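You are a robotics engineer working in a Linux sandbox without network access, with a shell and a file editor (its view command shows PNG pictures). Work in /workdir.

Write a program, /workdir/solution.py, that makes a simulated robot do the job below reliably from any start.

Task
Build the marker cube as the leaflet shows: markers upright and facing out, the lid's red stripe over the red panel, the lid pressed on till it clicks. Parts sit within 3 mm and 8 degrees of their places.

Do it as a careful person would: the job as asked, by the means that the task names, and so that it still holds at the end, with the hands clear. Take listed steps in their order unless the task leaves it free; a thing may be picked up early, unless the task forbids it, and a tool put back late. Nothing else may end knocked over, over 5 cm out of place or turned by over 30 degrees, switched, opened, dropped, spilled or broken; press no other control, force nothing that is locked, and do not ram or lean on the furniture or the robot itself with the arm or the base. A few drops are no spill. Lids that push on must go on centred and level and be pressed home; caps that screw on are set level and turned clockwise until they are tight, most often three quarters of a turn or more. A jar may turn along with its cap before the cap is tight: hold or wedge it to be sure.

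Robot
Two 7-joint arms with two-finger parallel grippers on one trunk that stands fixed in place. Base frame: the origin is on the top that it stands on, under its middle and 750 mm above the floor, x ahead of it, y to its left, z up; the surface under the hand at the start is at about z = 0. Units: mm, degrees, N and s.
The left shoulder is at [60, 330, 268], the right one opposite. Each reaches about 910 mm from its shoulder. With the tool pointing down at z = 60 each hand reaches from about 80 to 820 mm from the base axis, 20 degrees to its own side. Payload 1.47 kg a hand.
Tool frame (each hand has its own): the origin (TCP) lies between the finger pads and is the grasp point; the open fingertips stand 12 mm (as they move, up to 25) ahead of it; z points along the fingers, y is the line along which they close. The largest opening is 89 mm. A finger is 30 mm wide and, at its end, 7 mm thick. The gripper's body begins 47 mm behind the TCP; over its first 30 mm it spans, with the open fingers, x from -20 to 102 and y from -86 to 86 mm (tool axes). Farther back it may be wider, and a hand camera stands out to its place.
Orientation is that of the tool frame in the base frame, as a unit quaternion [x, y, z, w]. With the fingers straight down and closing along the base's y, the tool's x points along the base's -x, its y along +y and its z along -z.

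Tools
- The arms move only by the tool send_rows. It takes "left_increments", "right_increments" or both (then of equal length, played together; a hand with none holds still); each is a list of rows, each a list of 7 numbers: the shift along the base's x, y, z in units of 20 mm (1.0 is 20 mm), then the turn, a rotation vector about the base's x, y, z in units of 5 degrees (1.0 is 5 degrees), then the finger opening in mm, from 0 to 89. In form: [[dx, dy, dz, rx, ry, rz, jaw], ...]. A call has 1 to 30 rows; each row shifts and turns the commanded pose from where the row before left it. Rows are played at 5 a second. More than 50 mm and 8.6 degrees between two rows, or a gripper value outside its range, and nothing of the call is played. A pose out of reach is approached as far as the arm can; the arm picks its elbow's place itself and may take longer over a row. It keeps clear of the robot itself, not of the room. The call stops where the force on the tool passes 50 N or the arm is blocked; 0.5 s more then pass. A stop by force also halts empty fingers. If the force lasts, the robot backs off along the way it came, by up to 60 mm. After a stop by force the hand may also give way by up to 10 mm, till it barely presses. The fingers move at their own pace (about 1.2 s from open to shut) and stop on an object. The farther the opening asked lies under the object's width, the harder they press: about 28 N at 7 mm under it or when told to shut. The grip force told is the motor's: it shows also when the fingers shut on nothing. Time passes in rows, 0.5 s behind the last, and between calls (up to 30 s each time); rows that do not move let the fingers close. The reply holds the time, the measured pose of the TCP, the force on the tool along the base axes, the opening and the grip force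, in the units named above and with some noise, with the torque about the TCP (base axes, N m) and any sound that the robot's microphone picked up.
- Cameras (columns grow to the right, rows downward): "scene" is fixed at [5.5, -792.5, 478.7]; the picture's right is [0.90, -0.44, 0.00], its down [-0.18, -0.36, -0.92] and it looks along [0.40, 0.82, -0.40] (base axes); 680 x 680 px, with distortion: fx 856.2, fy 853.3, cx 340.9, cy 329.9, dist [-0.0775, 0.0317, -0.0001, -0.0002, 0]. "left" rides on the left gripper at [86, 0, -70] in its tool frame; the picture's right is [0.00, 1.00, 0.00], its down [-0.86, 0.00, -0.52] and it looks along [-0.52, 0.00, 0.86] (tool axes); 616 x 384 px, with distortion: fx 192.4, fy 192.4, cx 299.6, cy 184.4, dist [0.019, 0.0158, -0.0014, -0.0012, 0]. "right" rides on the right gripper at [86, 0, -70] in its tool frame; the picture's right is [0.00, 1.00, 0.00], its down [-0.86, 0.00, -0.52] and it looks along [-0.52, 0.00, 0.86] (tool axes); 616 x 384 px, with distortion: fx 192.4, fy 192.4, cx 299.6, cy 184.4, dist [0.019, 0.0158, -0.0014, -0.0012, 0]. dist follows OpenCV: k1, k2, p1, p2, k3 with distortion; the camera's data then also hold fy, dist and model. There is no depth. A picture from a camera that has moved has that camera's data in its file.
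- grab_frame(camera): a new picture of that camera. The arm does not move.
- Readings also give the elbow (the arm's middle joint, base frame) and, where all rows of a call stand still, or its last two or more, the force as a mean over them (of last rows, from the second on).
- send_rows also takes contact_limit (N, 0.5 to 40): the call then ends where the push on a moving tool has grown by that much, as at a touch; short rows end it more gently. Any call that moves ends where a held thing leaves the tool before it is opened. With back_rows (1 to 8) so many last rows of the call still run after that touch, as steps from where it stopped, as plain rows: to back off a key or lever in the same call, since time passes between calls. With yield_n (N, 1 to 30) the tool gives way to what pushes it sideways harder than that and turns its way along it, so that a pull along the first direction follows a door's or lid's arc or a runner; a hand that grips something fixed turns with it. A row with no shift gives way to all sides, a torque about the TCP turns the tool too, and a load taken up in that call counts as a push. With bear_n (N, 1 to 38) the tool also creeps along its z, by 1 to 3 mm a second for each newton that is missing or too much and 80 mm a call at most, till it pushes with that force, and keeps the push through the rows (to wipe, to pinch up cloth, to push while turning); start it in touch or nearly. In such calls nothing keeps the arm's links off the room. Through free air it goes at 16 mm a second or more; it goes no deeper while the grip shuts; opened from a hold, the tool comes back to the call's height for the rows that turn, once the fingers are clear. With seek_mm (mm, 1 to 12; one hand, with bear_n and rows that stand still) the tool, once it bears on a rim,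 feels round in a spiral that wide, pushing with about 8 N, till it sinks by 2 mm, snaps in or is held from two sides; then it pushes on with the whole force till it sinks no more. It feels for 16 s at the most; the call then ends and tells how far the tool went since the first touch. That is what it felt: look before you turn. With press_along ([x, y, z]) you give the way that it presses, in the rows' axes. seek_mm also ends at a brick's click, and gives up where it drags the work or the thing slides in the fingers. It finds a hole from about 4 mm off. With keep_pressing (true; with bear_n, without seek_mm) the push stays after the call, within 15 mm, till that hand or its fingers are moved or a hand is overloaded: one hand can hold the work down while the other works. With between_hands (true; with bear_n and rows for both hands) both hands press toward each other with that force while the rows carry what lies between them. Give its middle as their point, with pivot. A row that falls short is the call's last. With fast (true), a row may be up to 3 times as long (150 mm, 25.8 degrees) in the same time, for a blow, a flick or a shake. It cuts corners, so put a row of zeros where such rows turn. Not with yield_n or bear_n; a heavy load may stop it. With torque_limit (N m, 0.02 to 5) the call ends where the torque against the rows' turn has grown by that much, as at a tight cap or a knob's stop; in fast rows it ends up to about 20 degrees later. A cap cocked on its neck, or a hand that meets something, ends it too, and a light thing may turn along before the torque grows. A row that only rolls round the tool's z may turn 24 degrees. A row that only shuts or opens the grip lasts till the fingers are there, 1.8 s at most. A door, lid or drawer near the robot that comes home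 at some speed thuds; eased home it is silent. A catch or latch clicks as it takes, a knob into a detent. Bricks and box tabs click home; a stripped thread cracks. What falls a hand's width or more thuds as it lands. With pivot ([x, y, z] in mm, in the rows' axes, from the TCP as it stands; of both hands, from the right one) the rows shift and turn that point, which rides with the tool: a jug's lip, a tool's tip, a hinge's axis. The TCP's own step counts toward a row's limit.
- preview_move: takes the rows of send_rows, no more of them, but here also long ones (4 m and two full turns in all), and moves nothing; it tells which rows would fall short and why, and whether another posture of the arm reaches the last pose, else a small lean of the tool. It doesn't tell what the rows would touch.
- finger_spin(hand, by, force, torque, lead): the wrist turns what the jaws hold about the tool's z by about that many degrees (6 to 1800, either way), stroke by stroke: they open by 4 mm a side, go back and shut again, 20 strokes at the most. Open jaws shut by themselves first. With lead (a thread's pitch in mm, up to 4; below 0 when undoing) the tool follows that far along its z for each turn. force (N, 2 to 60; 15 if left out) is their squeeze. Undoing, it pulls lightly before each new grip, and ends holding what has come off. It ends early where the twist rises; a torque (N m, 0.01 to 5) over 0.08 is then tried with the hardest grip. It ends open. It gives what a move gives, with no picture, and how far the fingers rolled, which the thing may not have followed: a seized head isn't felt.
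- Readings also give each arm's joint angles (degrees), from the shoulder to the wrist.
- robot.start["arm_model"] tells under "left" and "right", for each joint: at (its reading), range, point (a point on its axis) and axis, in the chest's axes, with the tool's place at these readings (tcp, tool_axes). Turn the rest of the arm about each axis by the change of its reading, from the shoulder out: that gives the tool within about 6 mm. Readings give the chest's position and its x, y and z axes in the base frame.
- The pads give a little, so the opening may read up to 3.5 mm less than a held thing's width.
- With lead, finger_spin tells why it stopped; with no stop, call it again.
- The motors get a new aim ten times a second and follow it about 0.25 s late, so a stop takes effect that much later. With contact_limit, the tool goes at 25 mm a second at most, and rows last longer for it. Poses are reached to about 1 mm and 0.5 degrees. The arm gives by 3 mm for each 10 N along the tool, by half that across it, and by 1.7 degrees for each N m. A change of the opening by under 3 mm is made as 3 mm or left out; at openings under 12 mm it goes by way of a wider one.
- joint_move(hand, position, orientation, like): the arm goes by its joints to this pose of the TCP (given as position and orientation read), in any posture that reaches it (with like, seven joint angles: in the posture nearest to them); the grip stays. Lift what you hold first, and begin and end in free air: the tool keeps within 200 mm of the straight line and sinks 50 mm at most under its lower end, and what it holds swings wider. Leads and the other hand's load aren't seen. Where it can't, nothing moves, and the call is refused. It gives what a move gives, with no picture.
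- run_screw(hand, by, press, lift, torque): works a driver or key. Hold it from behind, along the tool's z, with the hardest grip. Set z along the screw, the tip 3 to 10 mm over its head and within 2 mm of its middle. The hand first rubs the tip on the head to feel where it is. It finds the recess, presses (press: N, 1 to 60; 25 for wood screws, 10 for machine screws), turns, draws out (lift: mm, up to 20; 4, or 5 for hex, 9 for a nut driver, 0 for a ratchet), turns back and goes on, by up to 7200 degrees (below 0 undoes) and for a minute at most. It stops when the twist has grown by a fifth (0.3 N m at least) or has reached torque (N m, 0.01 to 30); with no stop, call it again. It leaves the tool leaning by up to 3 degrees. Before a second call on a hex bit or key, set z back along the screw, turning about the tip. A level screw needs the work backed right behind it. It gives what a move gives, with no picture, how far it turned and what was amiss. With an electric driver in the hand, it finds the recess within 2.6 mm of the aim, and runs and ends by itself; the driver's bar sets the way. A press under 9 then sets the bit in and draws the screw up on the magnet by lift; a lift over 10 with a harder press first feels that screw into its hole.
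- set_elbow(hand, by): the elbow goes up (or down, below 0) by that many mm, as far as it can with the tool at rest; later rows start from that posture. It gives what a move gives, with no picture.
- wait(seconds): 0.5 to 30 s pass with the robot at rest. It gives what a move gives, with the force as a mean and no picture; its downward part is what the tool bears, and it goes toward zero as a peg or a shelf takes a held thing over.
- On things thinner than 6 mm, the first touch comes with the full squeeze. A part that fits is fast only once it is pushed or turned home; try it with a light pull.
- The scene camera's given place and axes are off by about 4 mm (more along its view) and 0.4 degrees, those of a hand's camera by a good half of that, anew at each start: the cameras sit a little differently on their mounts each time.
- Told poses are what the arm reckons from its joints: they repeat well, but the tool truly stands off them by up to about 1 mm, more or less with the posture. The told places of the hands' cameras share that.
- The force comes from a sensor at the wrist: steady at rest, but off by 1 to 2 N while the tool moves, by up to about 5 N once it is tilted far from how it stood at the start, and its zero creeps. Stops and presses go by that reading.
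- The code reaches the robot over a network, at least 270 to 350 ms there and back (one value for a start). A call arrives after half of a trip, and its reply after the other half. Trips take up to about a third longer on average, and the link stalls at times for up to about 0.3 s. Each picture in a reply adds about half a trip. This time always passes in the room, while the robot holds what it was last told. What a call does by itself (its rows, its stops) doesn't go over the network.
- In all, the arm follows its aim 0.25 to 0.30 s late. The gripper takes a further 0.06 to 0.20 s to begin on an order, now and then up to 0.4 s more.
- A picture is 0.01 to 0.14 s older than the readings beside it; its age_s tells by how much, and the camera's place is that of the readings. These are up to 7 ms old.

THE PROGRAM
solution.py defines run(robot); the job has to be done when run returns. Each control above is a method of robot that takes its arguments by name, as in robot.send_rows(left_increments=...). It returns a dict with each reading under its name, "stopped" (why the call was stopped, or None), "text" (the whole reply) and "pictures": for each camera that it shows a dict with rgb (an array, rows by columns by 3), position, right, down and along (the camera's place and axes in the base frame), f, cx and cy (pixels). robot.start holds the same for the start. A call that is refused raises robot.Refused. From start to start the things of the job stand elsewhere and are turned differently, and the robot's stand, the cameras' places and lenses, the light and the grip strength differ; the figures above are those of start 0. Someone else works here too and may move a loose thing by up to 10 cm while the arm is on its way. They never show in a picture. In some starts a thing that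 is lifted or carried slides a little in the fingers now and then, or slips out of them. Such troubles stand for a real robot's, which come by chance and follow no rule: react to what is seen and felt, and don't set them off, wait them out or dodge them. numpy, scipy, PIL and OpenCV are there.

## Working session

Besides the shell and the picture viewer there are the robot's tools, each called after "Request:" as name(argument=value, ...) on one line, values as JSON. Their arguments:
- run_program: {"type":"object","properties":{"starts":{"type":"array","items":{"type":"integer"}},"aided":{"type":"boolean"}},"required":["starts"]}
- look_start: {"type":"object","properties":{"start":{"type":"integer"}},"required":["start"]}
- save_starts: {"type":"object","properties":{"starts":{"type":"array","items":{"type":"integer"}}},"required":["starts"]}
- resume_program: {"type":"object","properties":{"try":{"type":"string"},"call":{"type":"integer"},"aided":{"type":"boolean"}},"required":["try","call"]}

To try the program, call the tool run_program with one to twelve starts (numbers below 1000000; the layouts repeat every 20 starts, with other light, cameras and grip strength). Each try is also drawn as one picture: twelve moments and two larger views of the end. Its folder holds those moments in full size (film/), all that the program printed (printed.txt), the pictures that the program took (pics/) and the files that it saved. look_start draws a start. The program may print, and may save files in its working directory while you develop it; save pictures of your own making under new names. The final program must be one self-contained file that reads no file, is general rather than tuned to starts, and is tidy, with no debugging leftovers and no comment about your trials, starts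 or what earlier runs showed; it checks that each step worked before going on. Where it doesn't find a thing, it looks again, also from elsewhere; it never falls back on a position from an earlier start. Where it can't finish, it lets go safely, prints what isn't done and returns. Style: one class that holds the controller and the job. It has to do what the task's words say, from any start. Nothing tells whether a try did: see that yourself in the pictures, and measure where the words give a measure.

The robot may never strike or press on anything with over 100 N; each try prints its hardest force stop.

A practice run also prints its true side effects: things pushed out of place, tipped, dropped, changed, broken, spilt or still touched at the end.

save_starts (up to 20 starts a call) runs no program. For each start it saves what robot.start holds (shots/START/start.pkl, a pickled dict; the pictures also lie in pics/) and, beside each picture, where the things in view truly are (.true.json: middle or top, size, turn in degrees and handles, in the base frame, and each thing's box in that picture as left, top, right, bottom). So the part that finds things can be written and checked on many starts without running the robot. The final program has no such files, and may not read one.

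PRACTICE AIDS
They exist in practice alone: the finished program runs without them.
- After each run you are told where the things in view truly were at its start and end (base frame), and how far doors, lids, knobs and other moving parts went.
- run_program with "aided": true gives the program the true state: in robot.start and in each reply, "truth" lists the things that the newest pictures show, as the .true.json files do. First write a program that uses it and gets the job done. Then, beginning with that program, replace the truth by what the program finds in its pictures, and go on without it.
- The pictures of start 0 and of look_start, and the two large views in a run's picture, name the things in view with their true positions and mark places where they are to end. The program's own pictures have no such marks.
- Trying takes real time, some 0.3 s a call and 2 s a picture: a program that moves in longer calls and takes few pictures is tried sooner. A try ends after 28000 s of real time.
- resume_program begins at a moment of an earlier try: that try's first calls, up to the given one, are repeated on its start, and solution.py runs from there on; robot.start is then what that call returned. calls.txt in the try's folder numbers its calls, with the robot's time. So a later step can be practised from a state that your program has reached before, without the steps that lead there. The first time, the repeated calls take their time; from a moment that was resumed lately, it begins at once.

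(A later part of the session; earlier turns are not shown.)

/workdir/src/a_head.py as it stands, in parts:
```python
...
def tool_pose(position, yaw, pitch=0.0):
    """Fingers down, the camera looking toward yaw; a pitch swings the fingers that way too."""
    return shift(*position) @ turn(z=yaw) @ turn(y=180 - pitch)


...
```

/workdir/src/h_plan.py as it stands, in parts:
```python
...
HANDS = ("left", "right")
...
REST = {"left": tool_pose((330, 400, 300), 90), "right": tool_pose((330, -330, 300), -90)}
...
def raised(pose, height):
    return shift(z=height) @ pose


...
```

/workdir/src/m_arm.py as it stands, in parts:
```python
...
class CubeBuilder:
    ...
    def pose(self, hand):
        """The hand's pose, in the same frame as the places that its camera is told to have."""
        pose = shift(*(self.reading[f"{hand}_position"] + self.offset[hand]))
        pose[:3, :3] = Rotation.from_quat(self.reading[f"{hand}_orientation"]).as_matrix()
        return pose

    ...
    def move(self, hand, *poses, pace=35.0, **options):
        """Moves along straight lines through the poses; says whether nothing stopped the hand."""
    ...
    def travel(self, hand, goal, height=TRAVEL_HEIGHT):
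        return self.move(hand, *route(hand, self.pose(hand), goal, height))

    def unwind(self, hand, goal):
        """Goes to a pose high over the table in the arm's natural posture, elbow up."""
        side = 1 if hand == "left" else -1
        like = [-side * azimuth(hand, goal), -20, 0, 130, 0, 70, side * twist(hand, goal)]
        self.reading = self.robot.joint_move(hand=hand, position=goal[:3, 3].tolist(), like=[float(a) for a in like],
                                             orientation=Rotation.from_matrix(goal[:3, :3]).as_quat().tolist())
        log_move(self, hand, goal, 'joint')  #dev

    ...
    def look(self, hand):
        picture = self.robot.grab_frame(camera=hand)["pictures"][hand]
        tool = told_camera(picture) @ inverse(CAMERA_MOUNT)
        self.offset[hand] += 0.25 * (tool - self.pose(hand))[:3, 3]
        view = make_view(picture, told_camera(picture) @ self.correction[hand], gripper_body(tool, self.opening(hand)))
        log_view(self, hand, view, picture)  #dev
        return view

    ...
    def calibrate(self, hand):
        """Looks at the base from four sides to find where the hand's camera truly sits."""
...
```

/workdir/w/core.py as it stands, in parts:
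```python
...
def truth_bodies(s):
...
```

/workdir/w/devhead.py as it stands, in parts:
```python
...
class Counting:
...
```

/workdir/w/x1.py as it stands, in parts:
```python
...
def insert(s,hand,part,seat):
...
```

```bash
cd /workdir; cat src/h_plan.py src/m_arm.py w/x1.py w/devhead.py w/core.py w/build.py
```

```text
# ---------------------------------------------------------------- the arms

HANDS = ("left", "right")
SHOULDERS = {"left": np.array([60.0, 330.0, 268.0]), "right": np.array([60.0, -330.0, 268.0])}
TRAVEL_HEIGHT = 160.0
REST = {"left": tool_pose((330, 400, 300), 90), "right": tool_pose((330, -330, 300), -90)}


def azimuth(hand, pose):
    return bearing(pose[:3, 3] - SHOULDERS[hand])


def twist(hand, pose):
    """How far the wrist is rolled from its middle, where the camera is on the side away from the shoulder."""
    return wrap(tool_yaw(pose) - azimuth(hand, pose) - 180)


def raised(pose, height):
    return shift(z=height) @ pose


def route(hand, start, goal, height):
    """Up to a height, across and down, rolling the wrist the way that keeps it off its limit."""
    first, last = (raised(pose, max(0, height - pose[2, 3])) for pose in (start, goal))
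    roll = twist(hand, last) - twist(hand, first)
    leans = [turn(z=-tool_yaw(pose)) @ shift(*-pose[:3, 3]) @ pose for pose in (first, last)]
    count = int(max(abs(roll) / 32, gap(first, last) / 135)) + 1
    poses = [first] if first[2, 3] > start[2, 3] + 0.5 else []
    for share in np.arange(1, count + 1) / count:
        place = shift(*(first[:3, 3] * (1 - share) + last[:3, 3] * share))
        yaw = azimuth(hand, place) + 180 + twist(hand, first) + share * roll
        poses.append(place @ turn(z=yaw) @ nudged(leans[0], share * step_between(*leans)))
    return [*poses, goal] if last[2, 3] > goal[2, 3] + 0.5 else poses


# ---------------------------------------------------------------- the controller and the job

class CubeBuilder:
    def __init__(self, robot):
        self.robot, self.reading = robot, robot.start
        self.jaw = {hand: 89.0 for hand in HANDS}
        self.offset = {hand: np.zeros(3) for hand in HANDS}
        self.correction = {hand: np.eye(4) for hand in HANDS}
        self.base, self.parts = make_base(), make_parts()

    # ------------------------------------------------------------ moving

    def pose(self, hand):
        """The hand's pose, in the same frame as the places that its camera is told to have."""
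        pose = shift(*(self.reading[f"{hand}_position"] + self.offset[hand]))
        pose[:3, :3] = Rotation.from_quat(self.reading[f"{hand}_orientation"]).as_matrix()
        return pose

    def opening(self, hand):
        return self.reading[f"{hand}_opening"]

    def rows(self, hand, poses, pace):
        rows, last = [], self.pose(hand)
        for pose in poses:
            step = step_between(last, pose)
            count = int(max(np.linalg.norm(step[:3]) / pace, np.linalg.norm(step[3:]) / 8.2)) + 1
            rows += [[*(step[:3] / count / 20).tolist(), *(step[3:] / count / 5).tolist(), self.jaw[hand]]] * count
            last = pose
        return rows

    def move(self, hand, *poses, pace=35.0, **options):
        """Moves along straight lines through the poses; says whether nothing stopped the hand."""
        rows = self.rows(hand, poses, pace)
        for first in range(0, len(rows), 30):
            self.reading = self.robot.send_rows(**{f"{hand}_increments": rows[first:first + 30]}, **options)
            log_move(self, hand, poses[-1], options)  #dev
            if self.reading["stopped"]:
                return False
        return True

    def grip(self, hand, opening):
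        self.jaw[hand] = float(opening)
        self.reading = self.robot.send_rows(**{f"{hand}_increments": [[0] * 6 + [self.jaw[hand]]]})
        log_move(self, hand, self.pose(hand), 'grip')  #dev

    def travel(self, hand, goal, height=TRAVEL_HEIGHT):
        return self.move(hand, *route(hand, self.pose(hand), goal, height))

    def unwind(self, hand, goal):
        """Goes to a pose high over the table in the arm's natural posture, elbow up."""
        side = 1 if hand == "left" else -1
        like = [-side * azimuth(hand, goal), -20, 0, 130, 0, 70, side * twist(hand, goal)]
        self.reading = self.robot.joint_move(hand=hand, position=goal[:3, 3].tolist(), like=[float(a) for a in like],
                                             orientation=Rotation.from_matrix(goal[:3, :3]).as_quat().tolist())
        log_move(self, hand, goal, 'joint')  #dev

    # ------------------------------------------------------------ looking

    def look(self, hand):
        picture = self.robot.grab_frame(camera=hand)["pictures"][hand]
        tool = told_camera(picture) @ inverse(CAMERA_MOUNT)
        self.offset[hand] += 0.25 * (tool - self.pose(hand))[:3, 3]
        view = make_view(picture, told_camera(picture) @ self.correction[hand], gripper_body(tool, self.opening(hand)))
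        log_view(self, hand, view, picture)  #dev
        return view

    def bodies(self, besides=None):
        loose = [part for part in self.parts if part.pose is not None and not part.mounted]
        return [body for body in [self.base, *loose] if body is not besides and body.pose is not None]

    def calibrate(self, hand):
        """Looks at the base from four sides to find where the hand's camera truly sits."""
        middle = self.base.pose[:3, 3]
        views = []
        for angle, back, height in ((-120, 60, 175), (-40, 10, 140), (40, 60, 140), (120, 10, 175)):
            yaw = azimuth(hand, self.base.pose) + 180 + angle
            self.travel(hand, tool_pose(middle + back * heading(yaw) + height * UP, yaw), 140)
            views.append(self.look(hand))
        correction, self.base.pose, score = fit_camera(self.base, views, self.bodies(self.base))
        self.correction[hand] = self.correction[hand] @ correction
        log('calibrate', hand, step_between(np.eye(4), self.correction[hand]), P(self.base.pose), score)  #dev
import sys; sys.path.insert(0,'/workdir/w')
def seed(s,layout):
    from core import truth_bodies
    B=truth_bodies(layout); s.base.pose=[b for b in B if b.name=='cube base'][0].pose
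    for p in s.parts:
        for b in B:
            if b.name.replace(' marker','').replace('cube ','')==p.name: p.pose=b.pose; B.remove(b); break
def grasp_of(part,yaw):
    k=KINDS[part.kind]; return part.pose@tool_pose((0,0,k.tips+finger_reach(k.width)),yaw)
def pick(s,hand,part,want):
    k=KINDS[part.kind]
    yaw=min(k.turns,key=lambda y:abs(wrap(tool_yaw(grasp_of(part,y))-want)))
    sp=[10,10,1,0,0,0 if part.kind=='weight' else 10]
    g=grasp_of(part,yaw); s.jaw[hand]=89.
    top=part.shape.high[2]-k.tips
    s.travel(hand,raised(g,max(top+10,130-g[2,3]))@shift(x=-70)); v=[s.look(hand)]
    f=fit(part,v,s.bodies(part),sp); part.pose=f.pose; log('fit',part.name,P(f.pose),f.score,f.seen)
    s.jaw[hand]=k.opening
    g=grasp_of(part,yaw); s.move(hand,raised(g,max(top+10,130-g[2,3])),raised(g,top+8)); v.append(s.look(hand))
    f=fit(part,v[1:],s.bodies(part),[10,10,0,0,0,sp[5]]); log('fit1',part.name,P(f.pose),f.score,f.seen)
    f=fit(part,v,s.bodies(part),sp); part.pose=f.pose; log('fit2',part.name,P(f.pose),f.score,f.seen)
    g=grasp_of(part,yaw); s.move(hand,raised(g,top+2),g,contact_limit=8)
    s.grip(hand,max(0,k.width-10))
    v=s.look(hand); tool=v.gripper.pose
    ideal=inverse(tool_pose((0,0,k.tips+finger_reach(k.width)),yaw)); part.hold=inverse(tool)@part.pose
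    log('hold before',step_between(ideal,part.hold)); part.ideal=ideal
    held(s,part,v)
    s.move(hand,raised(g,30),pace=10); s.move(hand,raised(g,115-part.pose[2,3]+10)); held(s,part,s.look(hand))
def held(s,part,v):
    tool=v.gripper.pose; part.pose=tool@part.hold
    f=fit(part,[v],s.bodies(part),[.3,1,1,1,1,1 if part.kind!='weight' else 0],reaches=(3,2,1.5),frame=tool@shift(z=12))
    log('held',step_between(part.ideal,inverse(tool)@f.pose),f.score,f.seen)
    return inverse(tool)@f.pose
def insert(s,hand,part,seat):
    k=KINDS[part.kind]
    hold=part.hold.copy(); d=step_between(part.ideal,hold); d[1]=0; d[3]=0; d[5]=0; hold=nudged(part.ideal,d); part.hold=hold
    turns=[0] if part.kind in('panel','lid') else [0,90,180,270]
    goal=lambda t: s.base.pose@seat@turn(z=t)@inverse(hold)
    if part.kind=='weight':
        y0=tool_yaw(goal(0))-bearing(s.base.pose[:,0]); turns=[t-y0 for t in turns]
    t=min(turns,key=lambda t:abs(abs(twist(hand,goal(t)))-80))
    over=ROD_TOP+14-seat[2,3]
    s.travel(hand,raised(goal(t),over)@shift(x=-60),goal(t)[2,3]+over); v=[s.look(hand)]; held(s,part,v[-1])
    f=fit(s.base,v,s.bodies(s.base),[10,10,1,0,0,10]); s.base.pose=f.pose; log('base',P(f.pose),f.score,f.seen)
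    s.move(hand,raised(goal(t),over),raised(goal(t),k.entry+6)); v.append(s.look(hand)); held(s,part,v[-1])
    f=fit(s.base,v[1:],s.bodies(s.base),[10,10,1,0,0,10]); log('base1',P(f.pose),f.score,f.seen)
    f=fit(s.base,v,s.bodies(s.base),[10,10,1,0,0,10]); s.base.pose=f.pose; log('base2',P(f.pose),f.score,f.seen)
    s.move(hand,raised(goal(t),k.entry+2.5)); s.look(hand)
    ok=s.move(hand,raised(goal(t),-3),contact_limit=6,pace=4)
    log('INSERT',part.name,step_between(goal(t),s.pose(hand)),s.reading['stopped'])
    if part.kind=='lid':
        s.move(hand,s.pose(hand),s.pose(hand),s.pose(hand),bear_n=30); log(s.reading['text'][-600:])
    s.look(hand)
    s.grip(hand,k.opening); s.move(hand,raised(s.pose(hand),max(45,150-s.pose(hand)[2,3])))
    part.mounted=True; part.pose=s.base.pose@seat
    s.base.shape=shape(s.base.shape.solids+placed(part.shape.solids,seat))
    s.look(hand)
def run(robot):
    s=CubeBuilder(Counting(robot)); seed(s,1)
    for h in HANDS:
        p=s.pose(h); s.move(h,raised(p,340-p[2,3]))
    for h in HANDS: s.unwind(h,REST[h])
    s.calibrate('left'); used=[]
    for part in s.parts:
        hand='left' if part.kind in('weight','post') else 'right'
        if part.name=='yellow panel': s.travel('left',REST['left']); s.calibrate('right')
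        seat=[x for x in seats(part) if not any(np.allclose(x,u) for u in used)][0]; used.append(seat)
        log('====',part.name)
        want=90 if hand=='left' else -90
        if part.kind=='weight': want=90 if part.colour==DARK else 180
        if part.kind in('panel','lid'):
            k=KINDS[part.kind]
            def cost(y):
                g=grasp_of(part,y); return max(abs(twist(hand,g)),abs(twist(hand,s.base.pose@seat@inverse(part.pose)@g)))
            want=tool_yaw(grasp_of(part,min(k.turns,key=cost)))
        pick(s,hand,part,want); insert(s,hand,part,seat)
    s.travel('right',REST['right'])
import pickle as _pk, time as _time
np.set_printoptions(precision=2,suppress=True,linewidth=200)
_LOG=[None,0]
def log(*a):
    if _LOG[0] is None: _LOG[0]=open('log.txt','a')
    print(*[round(x,2) if isinstance(x,float) else x for x in a],file=_LOG[0],flush=True)
def P(p):
    if p is None: return None
    return '(%.2f %.2f %.2f y%.1f t%.1f)'%(*p[:3,3],bearing(p[:,0]),tilt(p))
def log_move(s,hand,goal,opt):
    r=s.reading; e=step_between(goal,s.pose(hand))
    log('  mv%d %s t%.0f'%(s.robot.n if hasattr(s.robot,'n') else 0,hand[0],r['time']),np.array(r[hand+'_position']),'y%.0f'%tool_yaw(s.pose(hand)),'e',e.round(1),'F',np.array(r[hand+'_ft_force']),'o',r[hand+'_opening'],r[hand+'_grasp_force'],'J',np.round(r[hand+'_joint angles']).astype(int).tolist(),opt or '',r['stopped'] or '',*[(k,v) for k,v in r.items() if 'sound' in k or 'heard' in k])
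def log_view(s,hand,view,picture):
    _LOG[1]+=1
    _pk.dump(dict(picture=picture,camera=view.camera,tool=view.gripper.pose,opening=s.opening(hand),hand=hand,
        bodies=[(b.name,b.pose,getattr(b,'mounted',0)) for b in [s.base,*s.parts]]),open('v%03d.pkl'%_LOG[1],'wb'))
    log('  view',_LOG[1],hand)
class Counting:
    def __init__(s,r): s.r=r; s.n=0; s.start=r.start; s.Refused=r.Refused
    def __getattr__(s,k):
        f=getattr(s.r,k)
        def g(**kw):
            s.n+=1; r=f(**kw)
            if k!='grab_frame': open('texts.txt','a').write('--%d %s\n%s\n'%(s.n,k,'\n'.join(l for l in r['text'].split('\n') if not l.startswith(('left_','right_','chest','time')))))
            return r
        return g
import glob
for _f in sorted(glob.glob('/workdir/src/[a-h]_*.py')): exec(compile(open(_f).read(),_f,'exec'))
import sys
from vw import load, show, mont
from truth import things
def cam_of(p):
    T=np.eye(4); T[:3,:3]=Rotation.from_matrix(np.array([p['right'],p['down'],p['along']]).T).as_matrix(); T[:3,3]=p['position']; return T
def rawview(p): return SimpleNamespace(rgb=p['rgb'].astype(np.float32),camera=cam_of(p),focal=np.array([p['f'],p['fy']]),centre=np.array([p['cx'],p['cy']]),dist=np.array(p['dist']))
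_T={}
def truth_bodies(s):
    out=[]
    T=list(things(s%20))
    if s%20==0: T.append(dict(name='steel weight',centre=[157,207,28],yaw=0,tilt=0))
    if s%20==3: T.append(dict(name='blue marker panel',centre=[210,-208,45],yaw=-90,tilt=0))
    for t in T:
        n=t['name']
        if 'yaw' not in t: continue
        P=shift(*t['centre'])@turn(z=t['yaw'])
        if n not in _T:
            if n=='cube base': _T[n]=base_shape()
            elif 'weight' in n: _T[n]=weight_shape(YELLOW if 'brass' in n else DARK)
            elif 'post' in n: _T[n]=post_shape()
            elif 'panel' in n: _T[n]=panel_shape(dict(red=RED,green=GREEN,blue=BLUE,yellow=YELLOW)[n.split()[0]])
            elif n=='cube lid': _T[n]=lid_shape()
            else: continue
        sh=_T[n]
        if t['tilt']==90: P=P@turn(x=90)
        out.append(SimpleNamespace(name=n,shape=sh,pose=P@shift(z=-sh.high[2]/2),tilt=t['tilt']))
    return out
import pickle
def mount_of(start,h):
    T=np.eye(4); T[:3,:3]=Rotation.from_quat(start[h+'_orientation']).as_matrix(); T[:3,3]=start[h+'_position']
    return inverse(T)@cam_of(start['pictures'][h])
def mkview(p,mount,opening=89,corr=np.eye(4)):
    c=cam_of(p); v=make_view(p,c@corr,gripper_body(c@inverse(mount),opening)); v.told=c; return v
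def overlay(v,bodies,others=(),sc=3,pad=25,grip=False,label='',gamma=0.7,crop=None):
    im=(255*(v.rgb[:,:,::-1]/255.)**gamma).astype(np.uint8)
    if grip:
        yy,xx=np.mgrid[:384,:616]; d,c,o=cast([v.gripper],v.camera[:3,3],pixel_rays(v,np.stack([xx,yy],-1)))
        im[(o==0).reshape(384,616),2]=150
    im=cv2.resize(im,None,fx=sc,fy=sc,interpolation=cv2.INTER_CUBIC); allp=[]
    for b in bodies:
        e=outline(v,b,[o for o in list(bodies)+list(others) if o is not b])
        if not len(e.local): continue
        px=project(v,apply(b.pose,e.local)); match_edges(e,px,1.5); er=edge_errors(e,b.pose); allp.append(px)
        for p,w,r in zip(px,e.weight,er): cv2.circle(im,tuple(((p+.5)*sc-.5).round().astype(int).tolist()),1,(0,255,0) if w>.2 and abs(r)<1 else (255,0,255),-1)
    if crop is not None: lo,hi=np.array(crop[:2]),np.array(crop[2:])
    elif allp and not grip: a=np.vstack(allp); lo=np.maximum(a.min(0)-pad,0); hi=a.max(0)+pad
    else: lo,hi=np.array([0,0]),np.array([616,384])
    im=im[int(lo[1]*sc):int(hi[1]*sc),int(lo[0]*sc):int(hi[0]*sc)][::-1,::-1].copy()
    cv2.putText(im,label,(3,14),0,0.5,(0,255,255),1); return im
np.set_printoptions(precision=2,suppress=True,linewidth=200)
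import glob,sys,re
src=''.join(open(f).read().rstrip('\n')+'\n\n' for f in sorted(glob.glob('/workdir/src/[a-z]_*.py')))
src=re.sub(r'\n+(\n(?:def |class |# -----))',r'\n\n\1',src)
src=re.sub(r'(# -{64} .*)\n+(def |class )',r'\1\n\n\2',src)
if sys.argv[1]=='final':
    src=''.join(l for l in src.splitlines(True) if not l.rstrip().endswith('#dev')).rstrip('\n')+'\n'
else:
    src+='\n'+open('/workdir/w/devhead.py').read()+'\n'+open(f'/workdir/w/{sys.argv[1]}.py').read()
open('/workdir/solution.py','w').write(src); compile(src,'s','exec'); print(len(src.splitlines()),'lines')
```

```bash
cd /workdir; cat w/truth.py w/lv.py w/vw.py w/sl.sh w/mont.py; cd w; python truth.py | head -60
```

```text
import json,glob
def things(s):
    out=[]
    for c in ('scene','left','right'):
        for t in json.load(open(f'/workdir/shots/{s}/pics/000_{c}.true.json'))['things']:
            if not any(o['name']==t['name'] and o['centre']==t['centre'] for o in out): out.append(t)
    return out
if __name__=='__main__':
  for s in range(20):
    print('--',s)
    T=things(s)
    def f(t): return '(%d,%d,%d y%d%s)'%(*t['centre'],t.get('yaw',999),' T%d'%t['tilt'] if t.get('tilt') else '')
    names=[]
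    for t in T:
        if t['name'] not in names: names.append(t['name'])
    print('; '.join(n.replace(' marker panel','')+' '+''.join(f(t) for t in T if t['name']==n) for n in names))
from core import *
def lv(run,n):
    d=pickle.load(open(glob.glob(f'/workdir/runs/{run}*/v{n:03d}.pkl')[0],'rb'))
    v=make_view(d['picture'],d['camera'],gripper_body(d['tool'],d['opening'])); v.d=d; return v
def pic(run,n,crop=None,sc=1,gamma=.65):
    d=pickle.load(open(glob.glob(f'/workdir/runs/{run}*/v{n:03d}.pkl')[0],'rb'))
    return show(d['picture'],crop,sc,gamma,str(n))
if __name__=='__main__':
    run,cols,sc=sys.argv[1],int(sys.argv[2]),float(sys.argv[3]); crop=None if sys.argv[4]=='-' else tuple(map(int,sys.argv[4].split(',')))
    mont([pic(run,int(n),crop,sc) for n in sys.argv[5:]],cols,'/tmp/a.png')
import pickle,cv2,numpy as np,glob,sys
from mont import mont
def load(run,name):
    d=pickle.load(open(glob.glob(f'/workdir/runs/{run}*/snap_{name}.pkl')[0],'rb'))
    return list(d['pictures'].values())[0]
def show(p,crop=None,sc=1.6,gamma=1.0,label='',flip=True):
    im=p['rgb'][:,:,::-1]
    if gamma!=1: im=(255*(im/255.)**gamma).astype(np.uint8)
    if flip: im=im[::-1,::-1]
    if crop: im=im[crop[1]:crop[3],crop[0]:crop[2]]
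    im=cv2.resize(im,None,fx=sc,fy=sc,interpolation=cv2.INTER_CUBIC)
    cv2.putText(im,label,(5,18),0,0.6,(0,255,255),1)
    return im
#!/bin/bash
# short log
sed -E "s/ F \[[^]]*\]//; s/  +/ /g; s/; the comm.*//; s/\{'contact_limit': ([0-9.]+)\}/c\1/; s/stopped in row [0-9]+ \([a-z ]*\): the force on the tool changed by as much as was asked/TOUCH/; s/, /,/g" "$@"
import sys,cv2,numpy as np
def mont(ims,cols,out):
    h=max(i.shape[0] for i in ims); w=max(i.shape[1] for i in ims)
    ims=[cv2.copyMakeBorder(i,0,h-i.shape[0],0,w-i.shape[1],0) for i in ims]
    while len(ims)%cols: ims.append(ims[0]*0)
    cv2.imwrite(out,np.vstack([np.hstack(ims[i:i+cols]) for i in range(0,len(ims),cols)]))
if __name__=='__main__':
    out,cols,sc=sys.argv[1],int(sys.argv[2]),float(sys.argv[3])
    ims=[]
    for f in sys.argv[4:]:
        im=cv2.imread(f)
        if 'scene' not in f and 'film' not in f: im=im[::-1,::-1]
        im=cv2.resize(im,None,fx=sc,fy=sc,interpolation=cv2.INTER_CUBIC)
        cv2.putText(im,f.split('/')[-1][:-4],(5,18),0,0.6,(0,255,255),1)
        ims.append(im)
    mont(ims,cols,out)
-- 0
cube base (295,31,51 y144); brass weight (371,292,28 y-125)(340,448,11 y172 T90); corner post (329,386,48 y-98)(321,330,48 y-98)(313,275,48 y-98)(305,220,48 y-98); red (320,-308,45 y-90); blue (210,-308,45 y-90); green (375,-308,45 y-90); yellow (265,-308,45 y-90); cube lid (258,-161,19 y-1); leaflet (525,50,133 y-90); kitting board (290,-240,11 y-90)(257,311,10 y-98); small white box (481,451,34 y-90)
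-- 1
cube base (283,-71,51 y93); brass weight (354,236,28 y-71)(319,295,28 y-126); steel weight (226,175,28 y-67); corner post (400,374,48 y-90)(400,318,48 y-90)(400,262,48 y-90)(400,206,48 y-90); red (370,-358,45 y-90); blue (260,-358,45 y-90); green (425,-358,45 y-90); yellow (315,-358,45 y-90); cube lid (308,-215,19 y-19); leaflet (575,0,133 y-90); kitting board (340,-290,11 y-90)(340,290,10 y-90)
-- 2
cube base (364,-50,51 y86); brass weight (437,236,28 y65)(327,284,28 y-31); steel weight (207,122,28 y-75); corner post (376,311,48 y-87)(379,255,48 y-87)(381,199,48 y-87)(384,143,48 y-87); red (370,-408,45 y-90); blue (260,-408,45 y-90); green (425,-408,45 y-90); yellow (315,-408,45 y-90); cube lid (333,-223,19 y83); leaflet (575,-50,133 y-90); kitting board (340,-340,11 y-90)(320,224,10 y-87)
-- 3
cube base (320,174,51 y-82); brass weight (373,306,20 y-104)(325,586,11 y-176 T90); steel weight (214,394,28 y132); corner post (350,524,48 y-90)(350,468,48 y-90)(350,412,48 y-90)(350,356,48 y-90); red (320,-208,45 y-90); green (375,-208,45 y-90); yellow (265,-208,45 y-90); cube lid (301,-5,17 y-117 T5); leaflet (525,150,133 y-90); small white box (481,551,34 y-90); mailer box lid (740,53,75 y999); kitting board (290,440,10 y-90)
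-- 4
cube base (375,35,51 y14); brass weight (363,352,28 y-11)(464,473,20 y40); steel weight (198,227,11 y-92 T90); corner post (400,424,48 y-90)(400,368,48 y-90)(400,312,48 y-90)(400,256,48 y-90); red (370,-308,45 y-90); blue (260,-308,45 y-90); green (425,-308,45 y-90); yellow (315,-308,45 y-90); cube lid (363,-138,19 y40); leaflet (575,50,133 y-90); kitting board (340,-240,11 y-90)(340,340,10 y-90)
-- 5
cube base (344,57,51 y-55); brass weight (336,234,28 y142)(341,431,28 y-99); steel weight (172,239,20 y103); corner post (400,424,48 y-90)(400,368,48 y-90)(400,312,48 y-90)(400,256,48 y-90); red (371,-316,45 y-88); blue (262,-320,45 y-88); green (426,-314,45 y-88); yellow (316,-318,45 y-88); cube lid (392,-114,17 y96 T7); leaflet (575,50,133 y-90); kitting board (339,-249,11 y-88)(340,340,10 y-90)
-- 6
cube base (318,156,51 y124); brass weight (254,310,28 y68)(246,444,28 y-108); steel weight (162,296,28 y-102); corner post (345,480,48 y-93)(342,424,48 y-93)(339,368,48 y-93)(336,312,48 y-93); red (320,-258,45 y-90); blue (210,-258,45 y-90); green (375,-258,45 y-90); yellow (265,-258,45 y-90); cube lid (317,-74,19 y-40); leaflet (525,100,133 y-90); small white box (481,501,34 y-90); kitting board (281,399,10 y-93)
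-- 7
cube base (313,78,51 y-20); brass weight (377,296,28 y15)(251,252,28 y-12); steel weight (197,239,28 y-151); corner post (349,403,48 y-99)(339,348,48 y-99)(330,293,48 y-99)(321,237,48 y-99); red (320,-308,45 y-90); blue (210,-308,45 y-90); green (375,-308,45 y-90); yellow (265,-308,45 y-90); cube lid (295,-156,19 y-134); leaflet (525,50,133 y-90); kitting board (276,330,10 y-99); small white box (481,451,34 y-90)
-- 8
cube base (331,71,51 y-25); brass weight (363,312,28 y-3)(297,482,11 y179 T90); steel weight (268,330,28 y-56); corner post (400,424,48 y-90)(400,368,48 y-90)(400,312,48 y-90)(400,256,48 y-90); red (370,-308,45 y-90); blue (260,-308,45 y-90); green (425,-308,45 y-90); yellow (315,-308,45 y-90); cube lid (316,-175,19 y104); kitting board (340,340,10 y-90)(340,-240,11 y-90); leaflet (575,50,133 y-90)
-- 9
cube base (313,-95,51 y179); brass weight (438,266,28 y-48)(377,393,11 y-2 T90); steel weight (181,137,11 y-90 T90); corner post (400,324,48 y-90)(400,268,48 y-90)(400,212,48 y-90)(400,156,48 y-90); red (370,-408,45 y-90); blue (260,-408,45 y-90); green (425,-408,45 y-90); yellow (315,-408,45 y-90); cube lid (298,-277,19 y41); leaflet (575,-50,133 y-90); kitting board (340,-340,11 y-90)(340,240,10 y-90)
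-- 10
cube base (363,27,51 y-83); brass weight (437,275,28 y14)(343,474,20 y106); steel weight (265,206,20 y25); corner post (400,424,48 y-90)(400,368,48 y-90)(400,312,48 y-90)(400,256,48 y-90); red (370,-308,45 y-90); blue (260,-308,45 y-90); green (425,-308,45 y-90); yellow (315,-308,45 y-90); cube lid (391,-118,18 y-177 T8); leaflet (575,50,133 y-90); kitting board (340,-240,11 y-90)(340,340,10 y-90)
-- 11
cube base (335,-38,51 y92); brass weight (285,412,28 y127)(443,299,28 y18); steel weight (267,287,28 y-108); corner post (392,391,48 y-90)(393,335,48 y-90)(393,279,48 y-90)(393,223,48 y-90); red (370,-358,45 y-90); blue (260,-358,45 y-90); green (425,-358,45 y-90); yellow (315,-358,45 y-90); cube lid (311,-199,19 y100); leaflet (575,0,133 y-90); kitting board (340,-290,11 y-90)(333,307,10 y-90)
-- 12
cube base (392,97,51 y-112); brass weight (440,223,28 y129)(322,419,28 y-40); steel weight (184,221,11 y89 T90); corner post (402,404,48 y-92)(401,348,48 y-92)(399,292,48 y-92)(397,236,48 y-92); red (370,-308,45 y-90); blue (260,-308,45 y-90); green (425,-308,45 y-90); yellow (315,-308,45 y-90); cube lid (391,-175,19 y-175); leaflet (575,50,133 y-90); kitting board (340,322,10 y-92)(340,-240,11 y-90)
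-- 13
cube base (392,80,51 y13); brass weight (441,369,28 y152)(292,226,28 y-150); steel weight (223,180,11 y2 T90); corner post (400,424,48 y-90)(400,368,48 y-90)(400,312,48 y-90)(400,256,48 y-90); red (370,-308,45 y-90); blue (260,-308,45 y-90); green (425,-308,45 y-90); yellow (315,-308,45 y-90); cube lid (306,-151,19 y86); kitting board (340,-240,11 y-90)(340,340,10 y-90); leaflet (575,50,133 y-90)
-- 14
cube base (311,-26,51 y112); brass weight (345,311,28 y-86)(444,414,28 y72); steel weight (178,254,11 y-92 T90); corner post (385,423,48 y-88)(386,368,48 y-88)(388,312,48 y-88)(390,256,48 y-88); red (370,-308,45 y-90); blue (260,-308,45 y-90); green (425,-308,45 y-90); yellow (315,-308,45 y-90); cube lid (400,-174,19 y3); leaflet (575,50,133 y-90); kitting board (327,338,10 y-88)(340,-240,11 y-90)
-- 15
cube base (324,52,51 y27); brass weight (289,357,28 y-156)(285,449,28 y165); steel weight (157,264,20 y-123); corner post (400,424,48 y-90)(400,368,48 y-90)(400,312,48 y-90)(400,256,48 y-90); red (370,-308,45 y-90); blue (260,-308,45 y-90); green (425,-308,45 y-90); yellow (315,-308,45 y-90); cube lid (354,-128,19 y98); leaflet (575,50,133 y-90); kitting board (340,340,10 y-90); small white box (531,451,34 y-90)
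-- 16
cube base (378,94,51 y78); brass weight (359,472,20 y-70)(449,371,28 y-102); steel weight (207,234,20 y72); corner post (400,424,48 y-90)(400,368,48 y-90)(400,312,48 y-90)(400,256,48 y-90); red (370,-308,45 y-90); blue (260,-308,45 y-90); green (425,-308,45 y-90); yellow (315,-308,45 y-90); cube lid (379,-147,19 y-46); kitting board (340,340,10 y-90); small white box (531,451,34 y-90); leaflet (575,50,133 y-90)
-- 17
cube base (320,-61,51 y-120); brass weight (310,325,28 y-175)(474,311,20 y-147); steel weight (271,404,28 y110); corner post (400,374,48 y-90)(400,318,48 y-90)(400,262,48 y-90)(400,206,48 y-90); red (370,-358,45 y-90); blue (260,-358,45 y-90); green (425,-358,45 y-90); yellow (315,-358,45 y-90); cube lid (350,-232,19 y-90); leaflet (575,0,133 y-90); kitting board (340,-290,11 y-90)(340,290,10 y-90)
-- 18
cube base (323,55,51 y22); brass weight (305,223,28 y119)(427,186,11 y-2 T90); steel weight (272,323,28 y-14); corner post (400,424,48 y-90)(400,368,48 y-90)(400,312,48 y-90)(400,256,48 y-90); red (370,-308,45 y-90); blue (260,-308,45 y-90); green (425,-308,45 y-90); yellow (315,-308,45 y-90); cube lid (385,-156,19 y143); leaflet (575,50,133 y-90); kitting board (340,340,10 y-90)(340,-240,11 y-90)
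-- 19
cube base (314,-26,51 y94); brass weight (310,249,28 y-164)(267,361,28 y89); steel weight (197,196,28 y-16); corner post (348,391,48 y-90)(348,335,48 y-90)(348,279,48 y-90)(348,223,48 y-90); red (320,-358,45 y-90); blue (210,-358,45 y-90); green (375,-358,45 y-90); yellow (265,-358,45 y-90); cube lid (256,-231,19 y116); leaflet (525,0,133 y-90); kitting board (290,-290,11 y-90)(288,307,10 y-90)
```

View /workdir/start0/pics/000_scene.png

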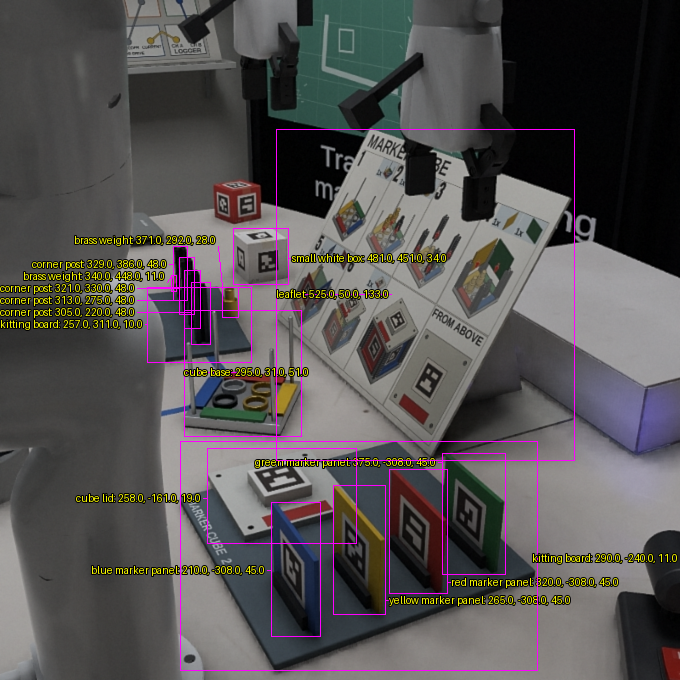

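```bash
cd /workdir; cat > w/x6.py <<'EOF'
import sys,os; sys.path.insert(0,'/workdir/w')
def run(robot):
    from core import truth_bodies
    s=CubeBuilder(Counting(robot)); lay=int(os.getcwd().split('start')[-1])%20
    s.base.pose=[b for b in truth_bodies(lay) if b.name=='cube base'][0].pose
    for h in HANDS:
        p=s.pose(h); s.move(h,raised(p,340-p[2,3]))
    for h in HANDS: s.unwind(h,REST[h])
    for h,side in zip(HANDS,(1,-1)):
        s.look(h)
        for x,y,z,yaw in ((300,380,220,180),(330,200,220,90),(330,130,240,0)):
            s.travel(h,tool_pose((x,y*side,z),yaw*side)); s.look(h)
        s.calibrate(h); s.travel(h,REST[h])
    _pk.dump(s.correction,open('corr.pkl','wb'))
EOF
sed -i 's/^REST = .*/REST = {"left": tool_pose((330, 400, 300), 90), "right": tool_pose((330, -400, 300), -90)}/' src/h_plan.py
python w/build.py x6
```

```text
698 lines
```

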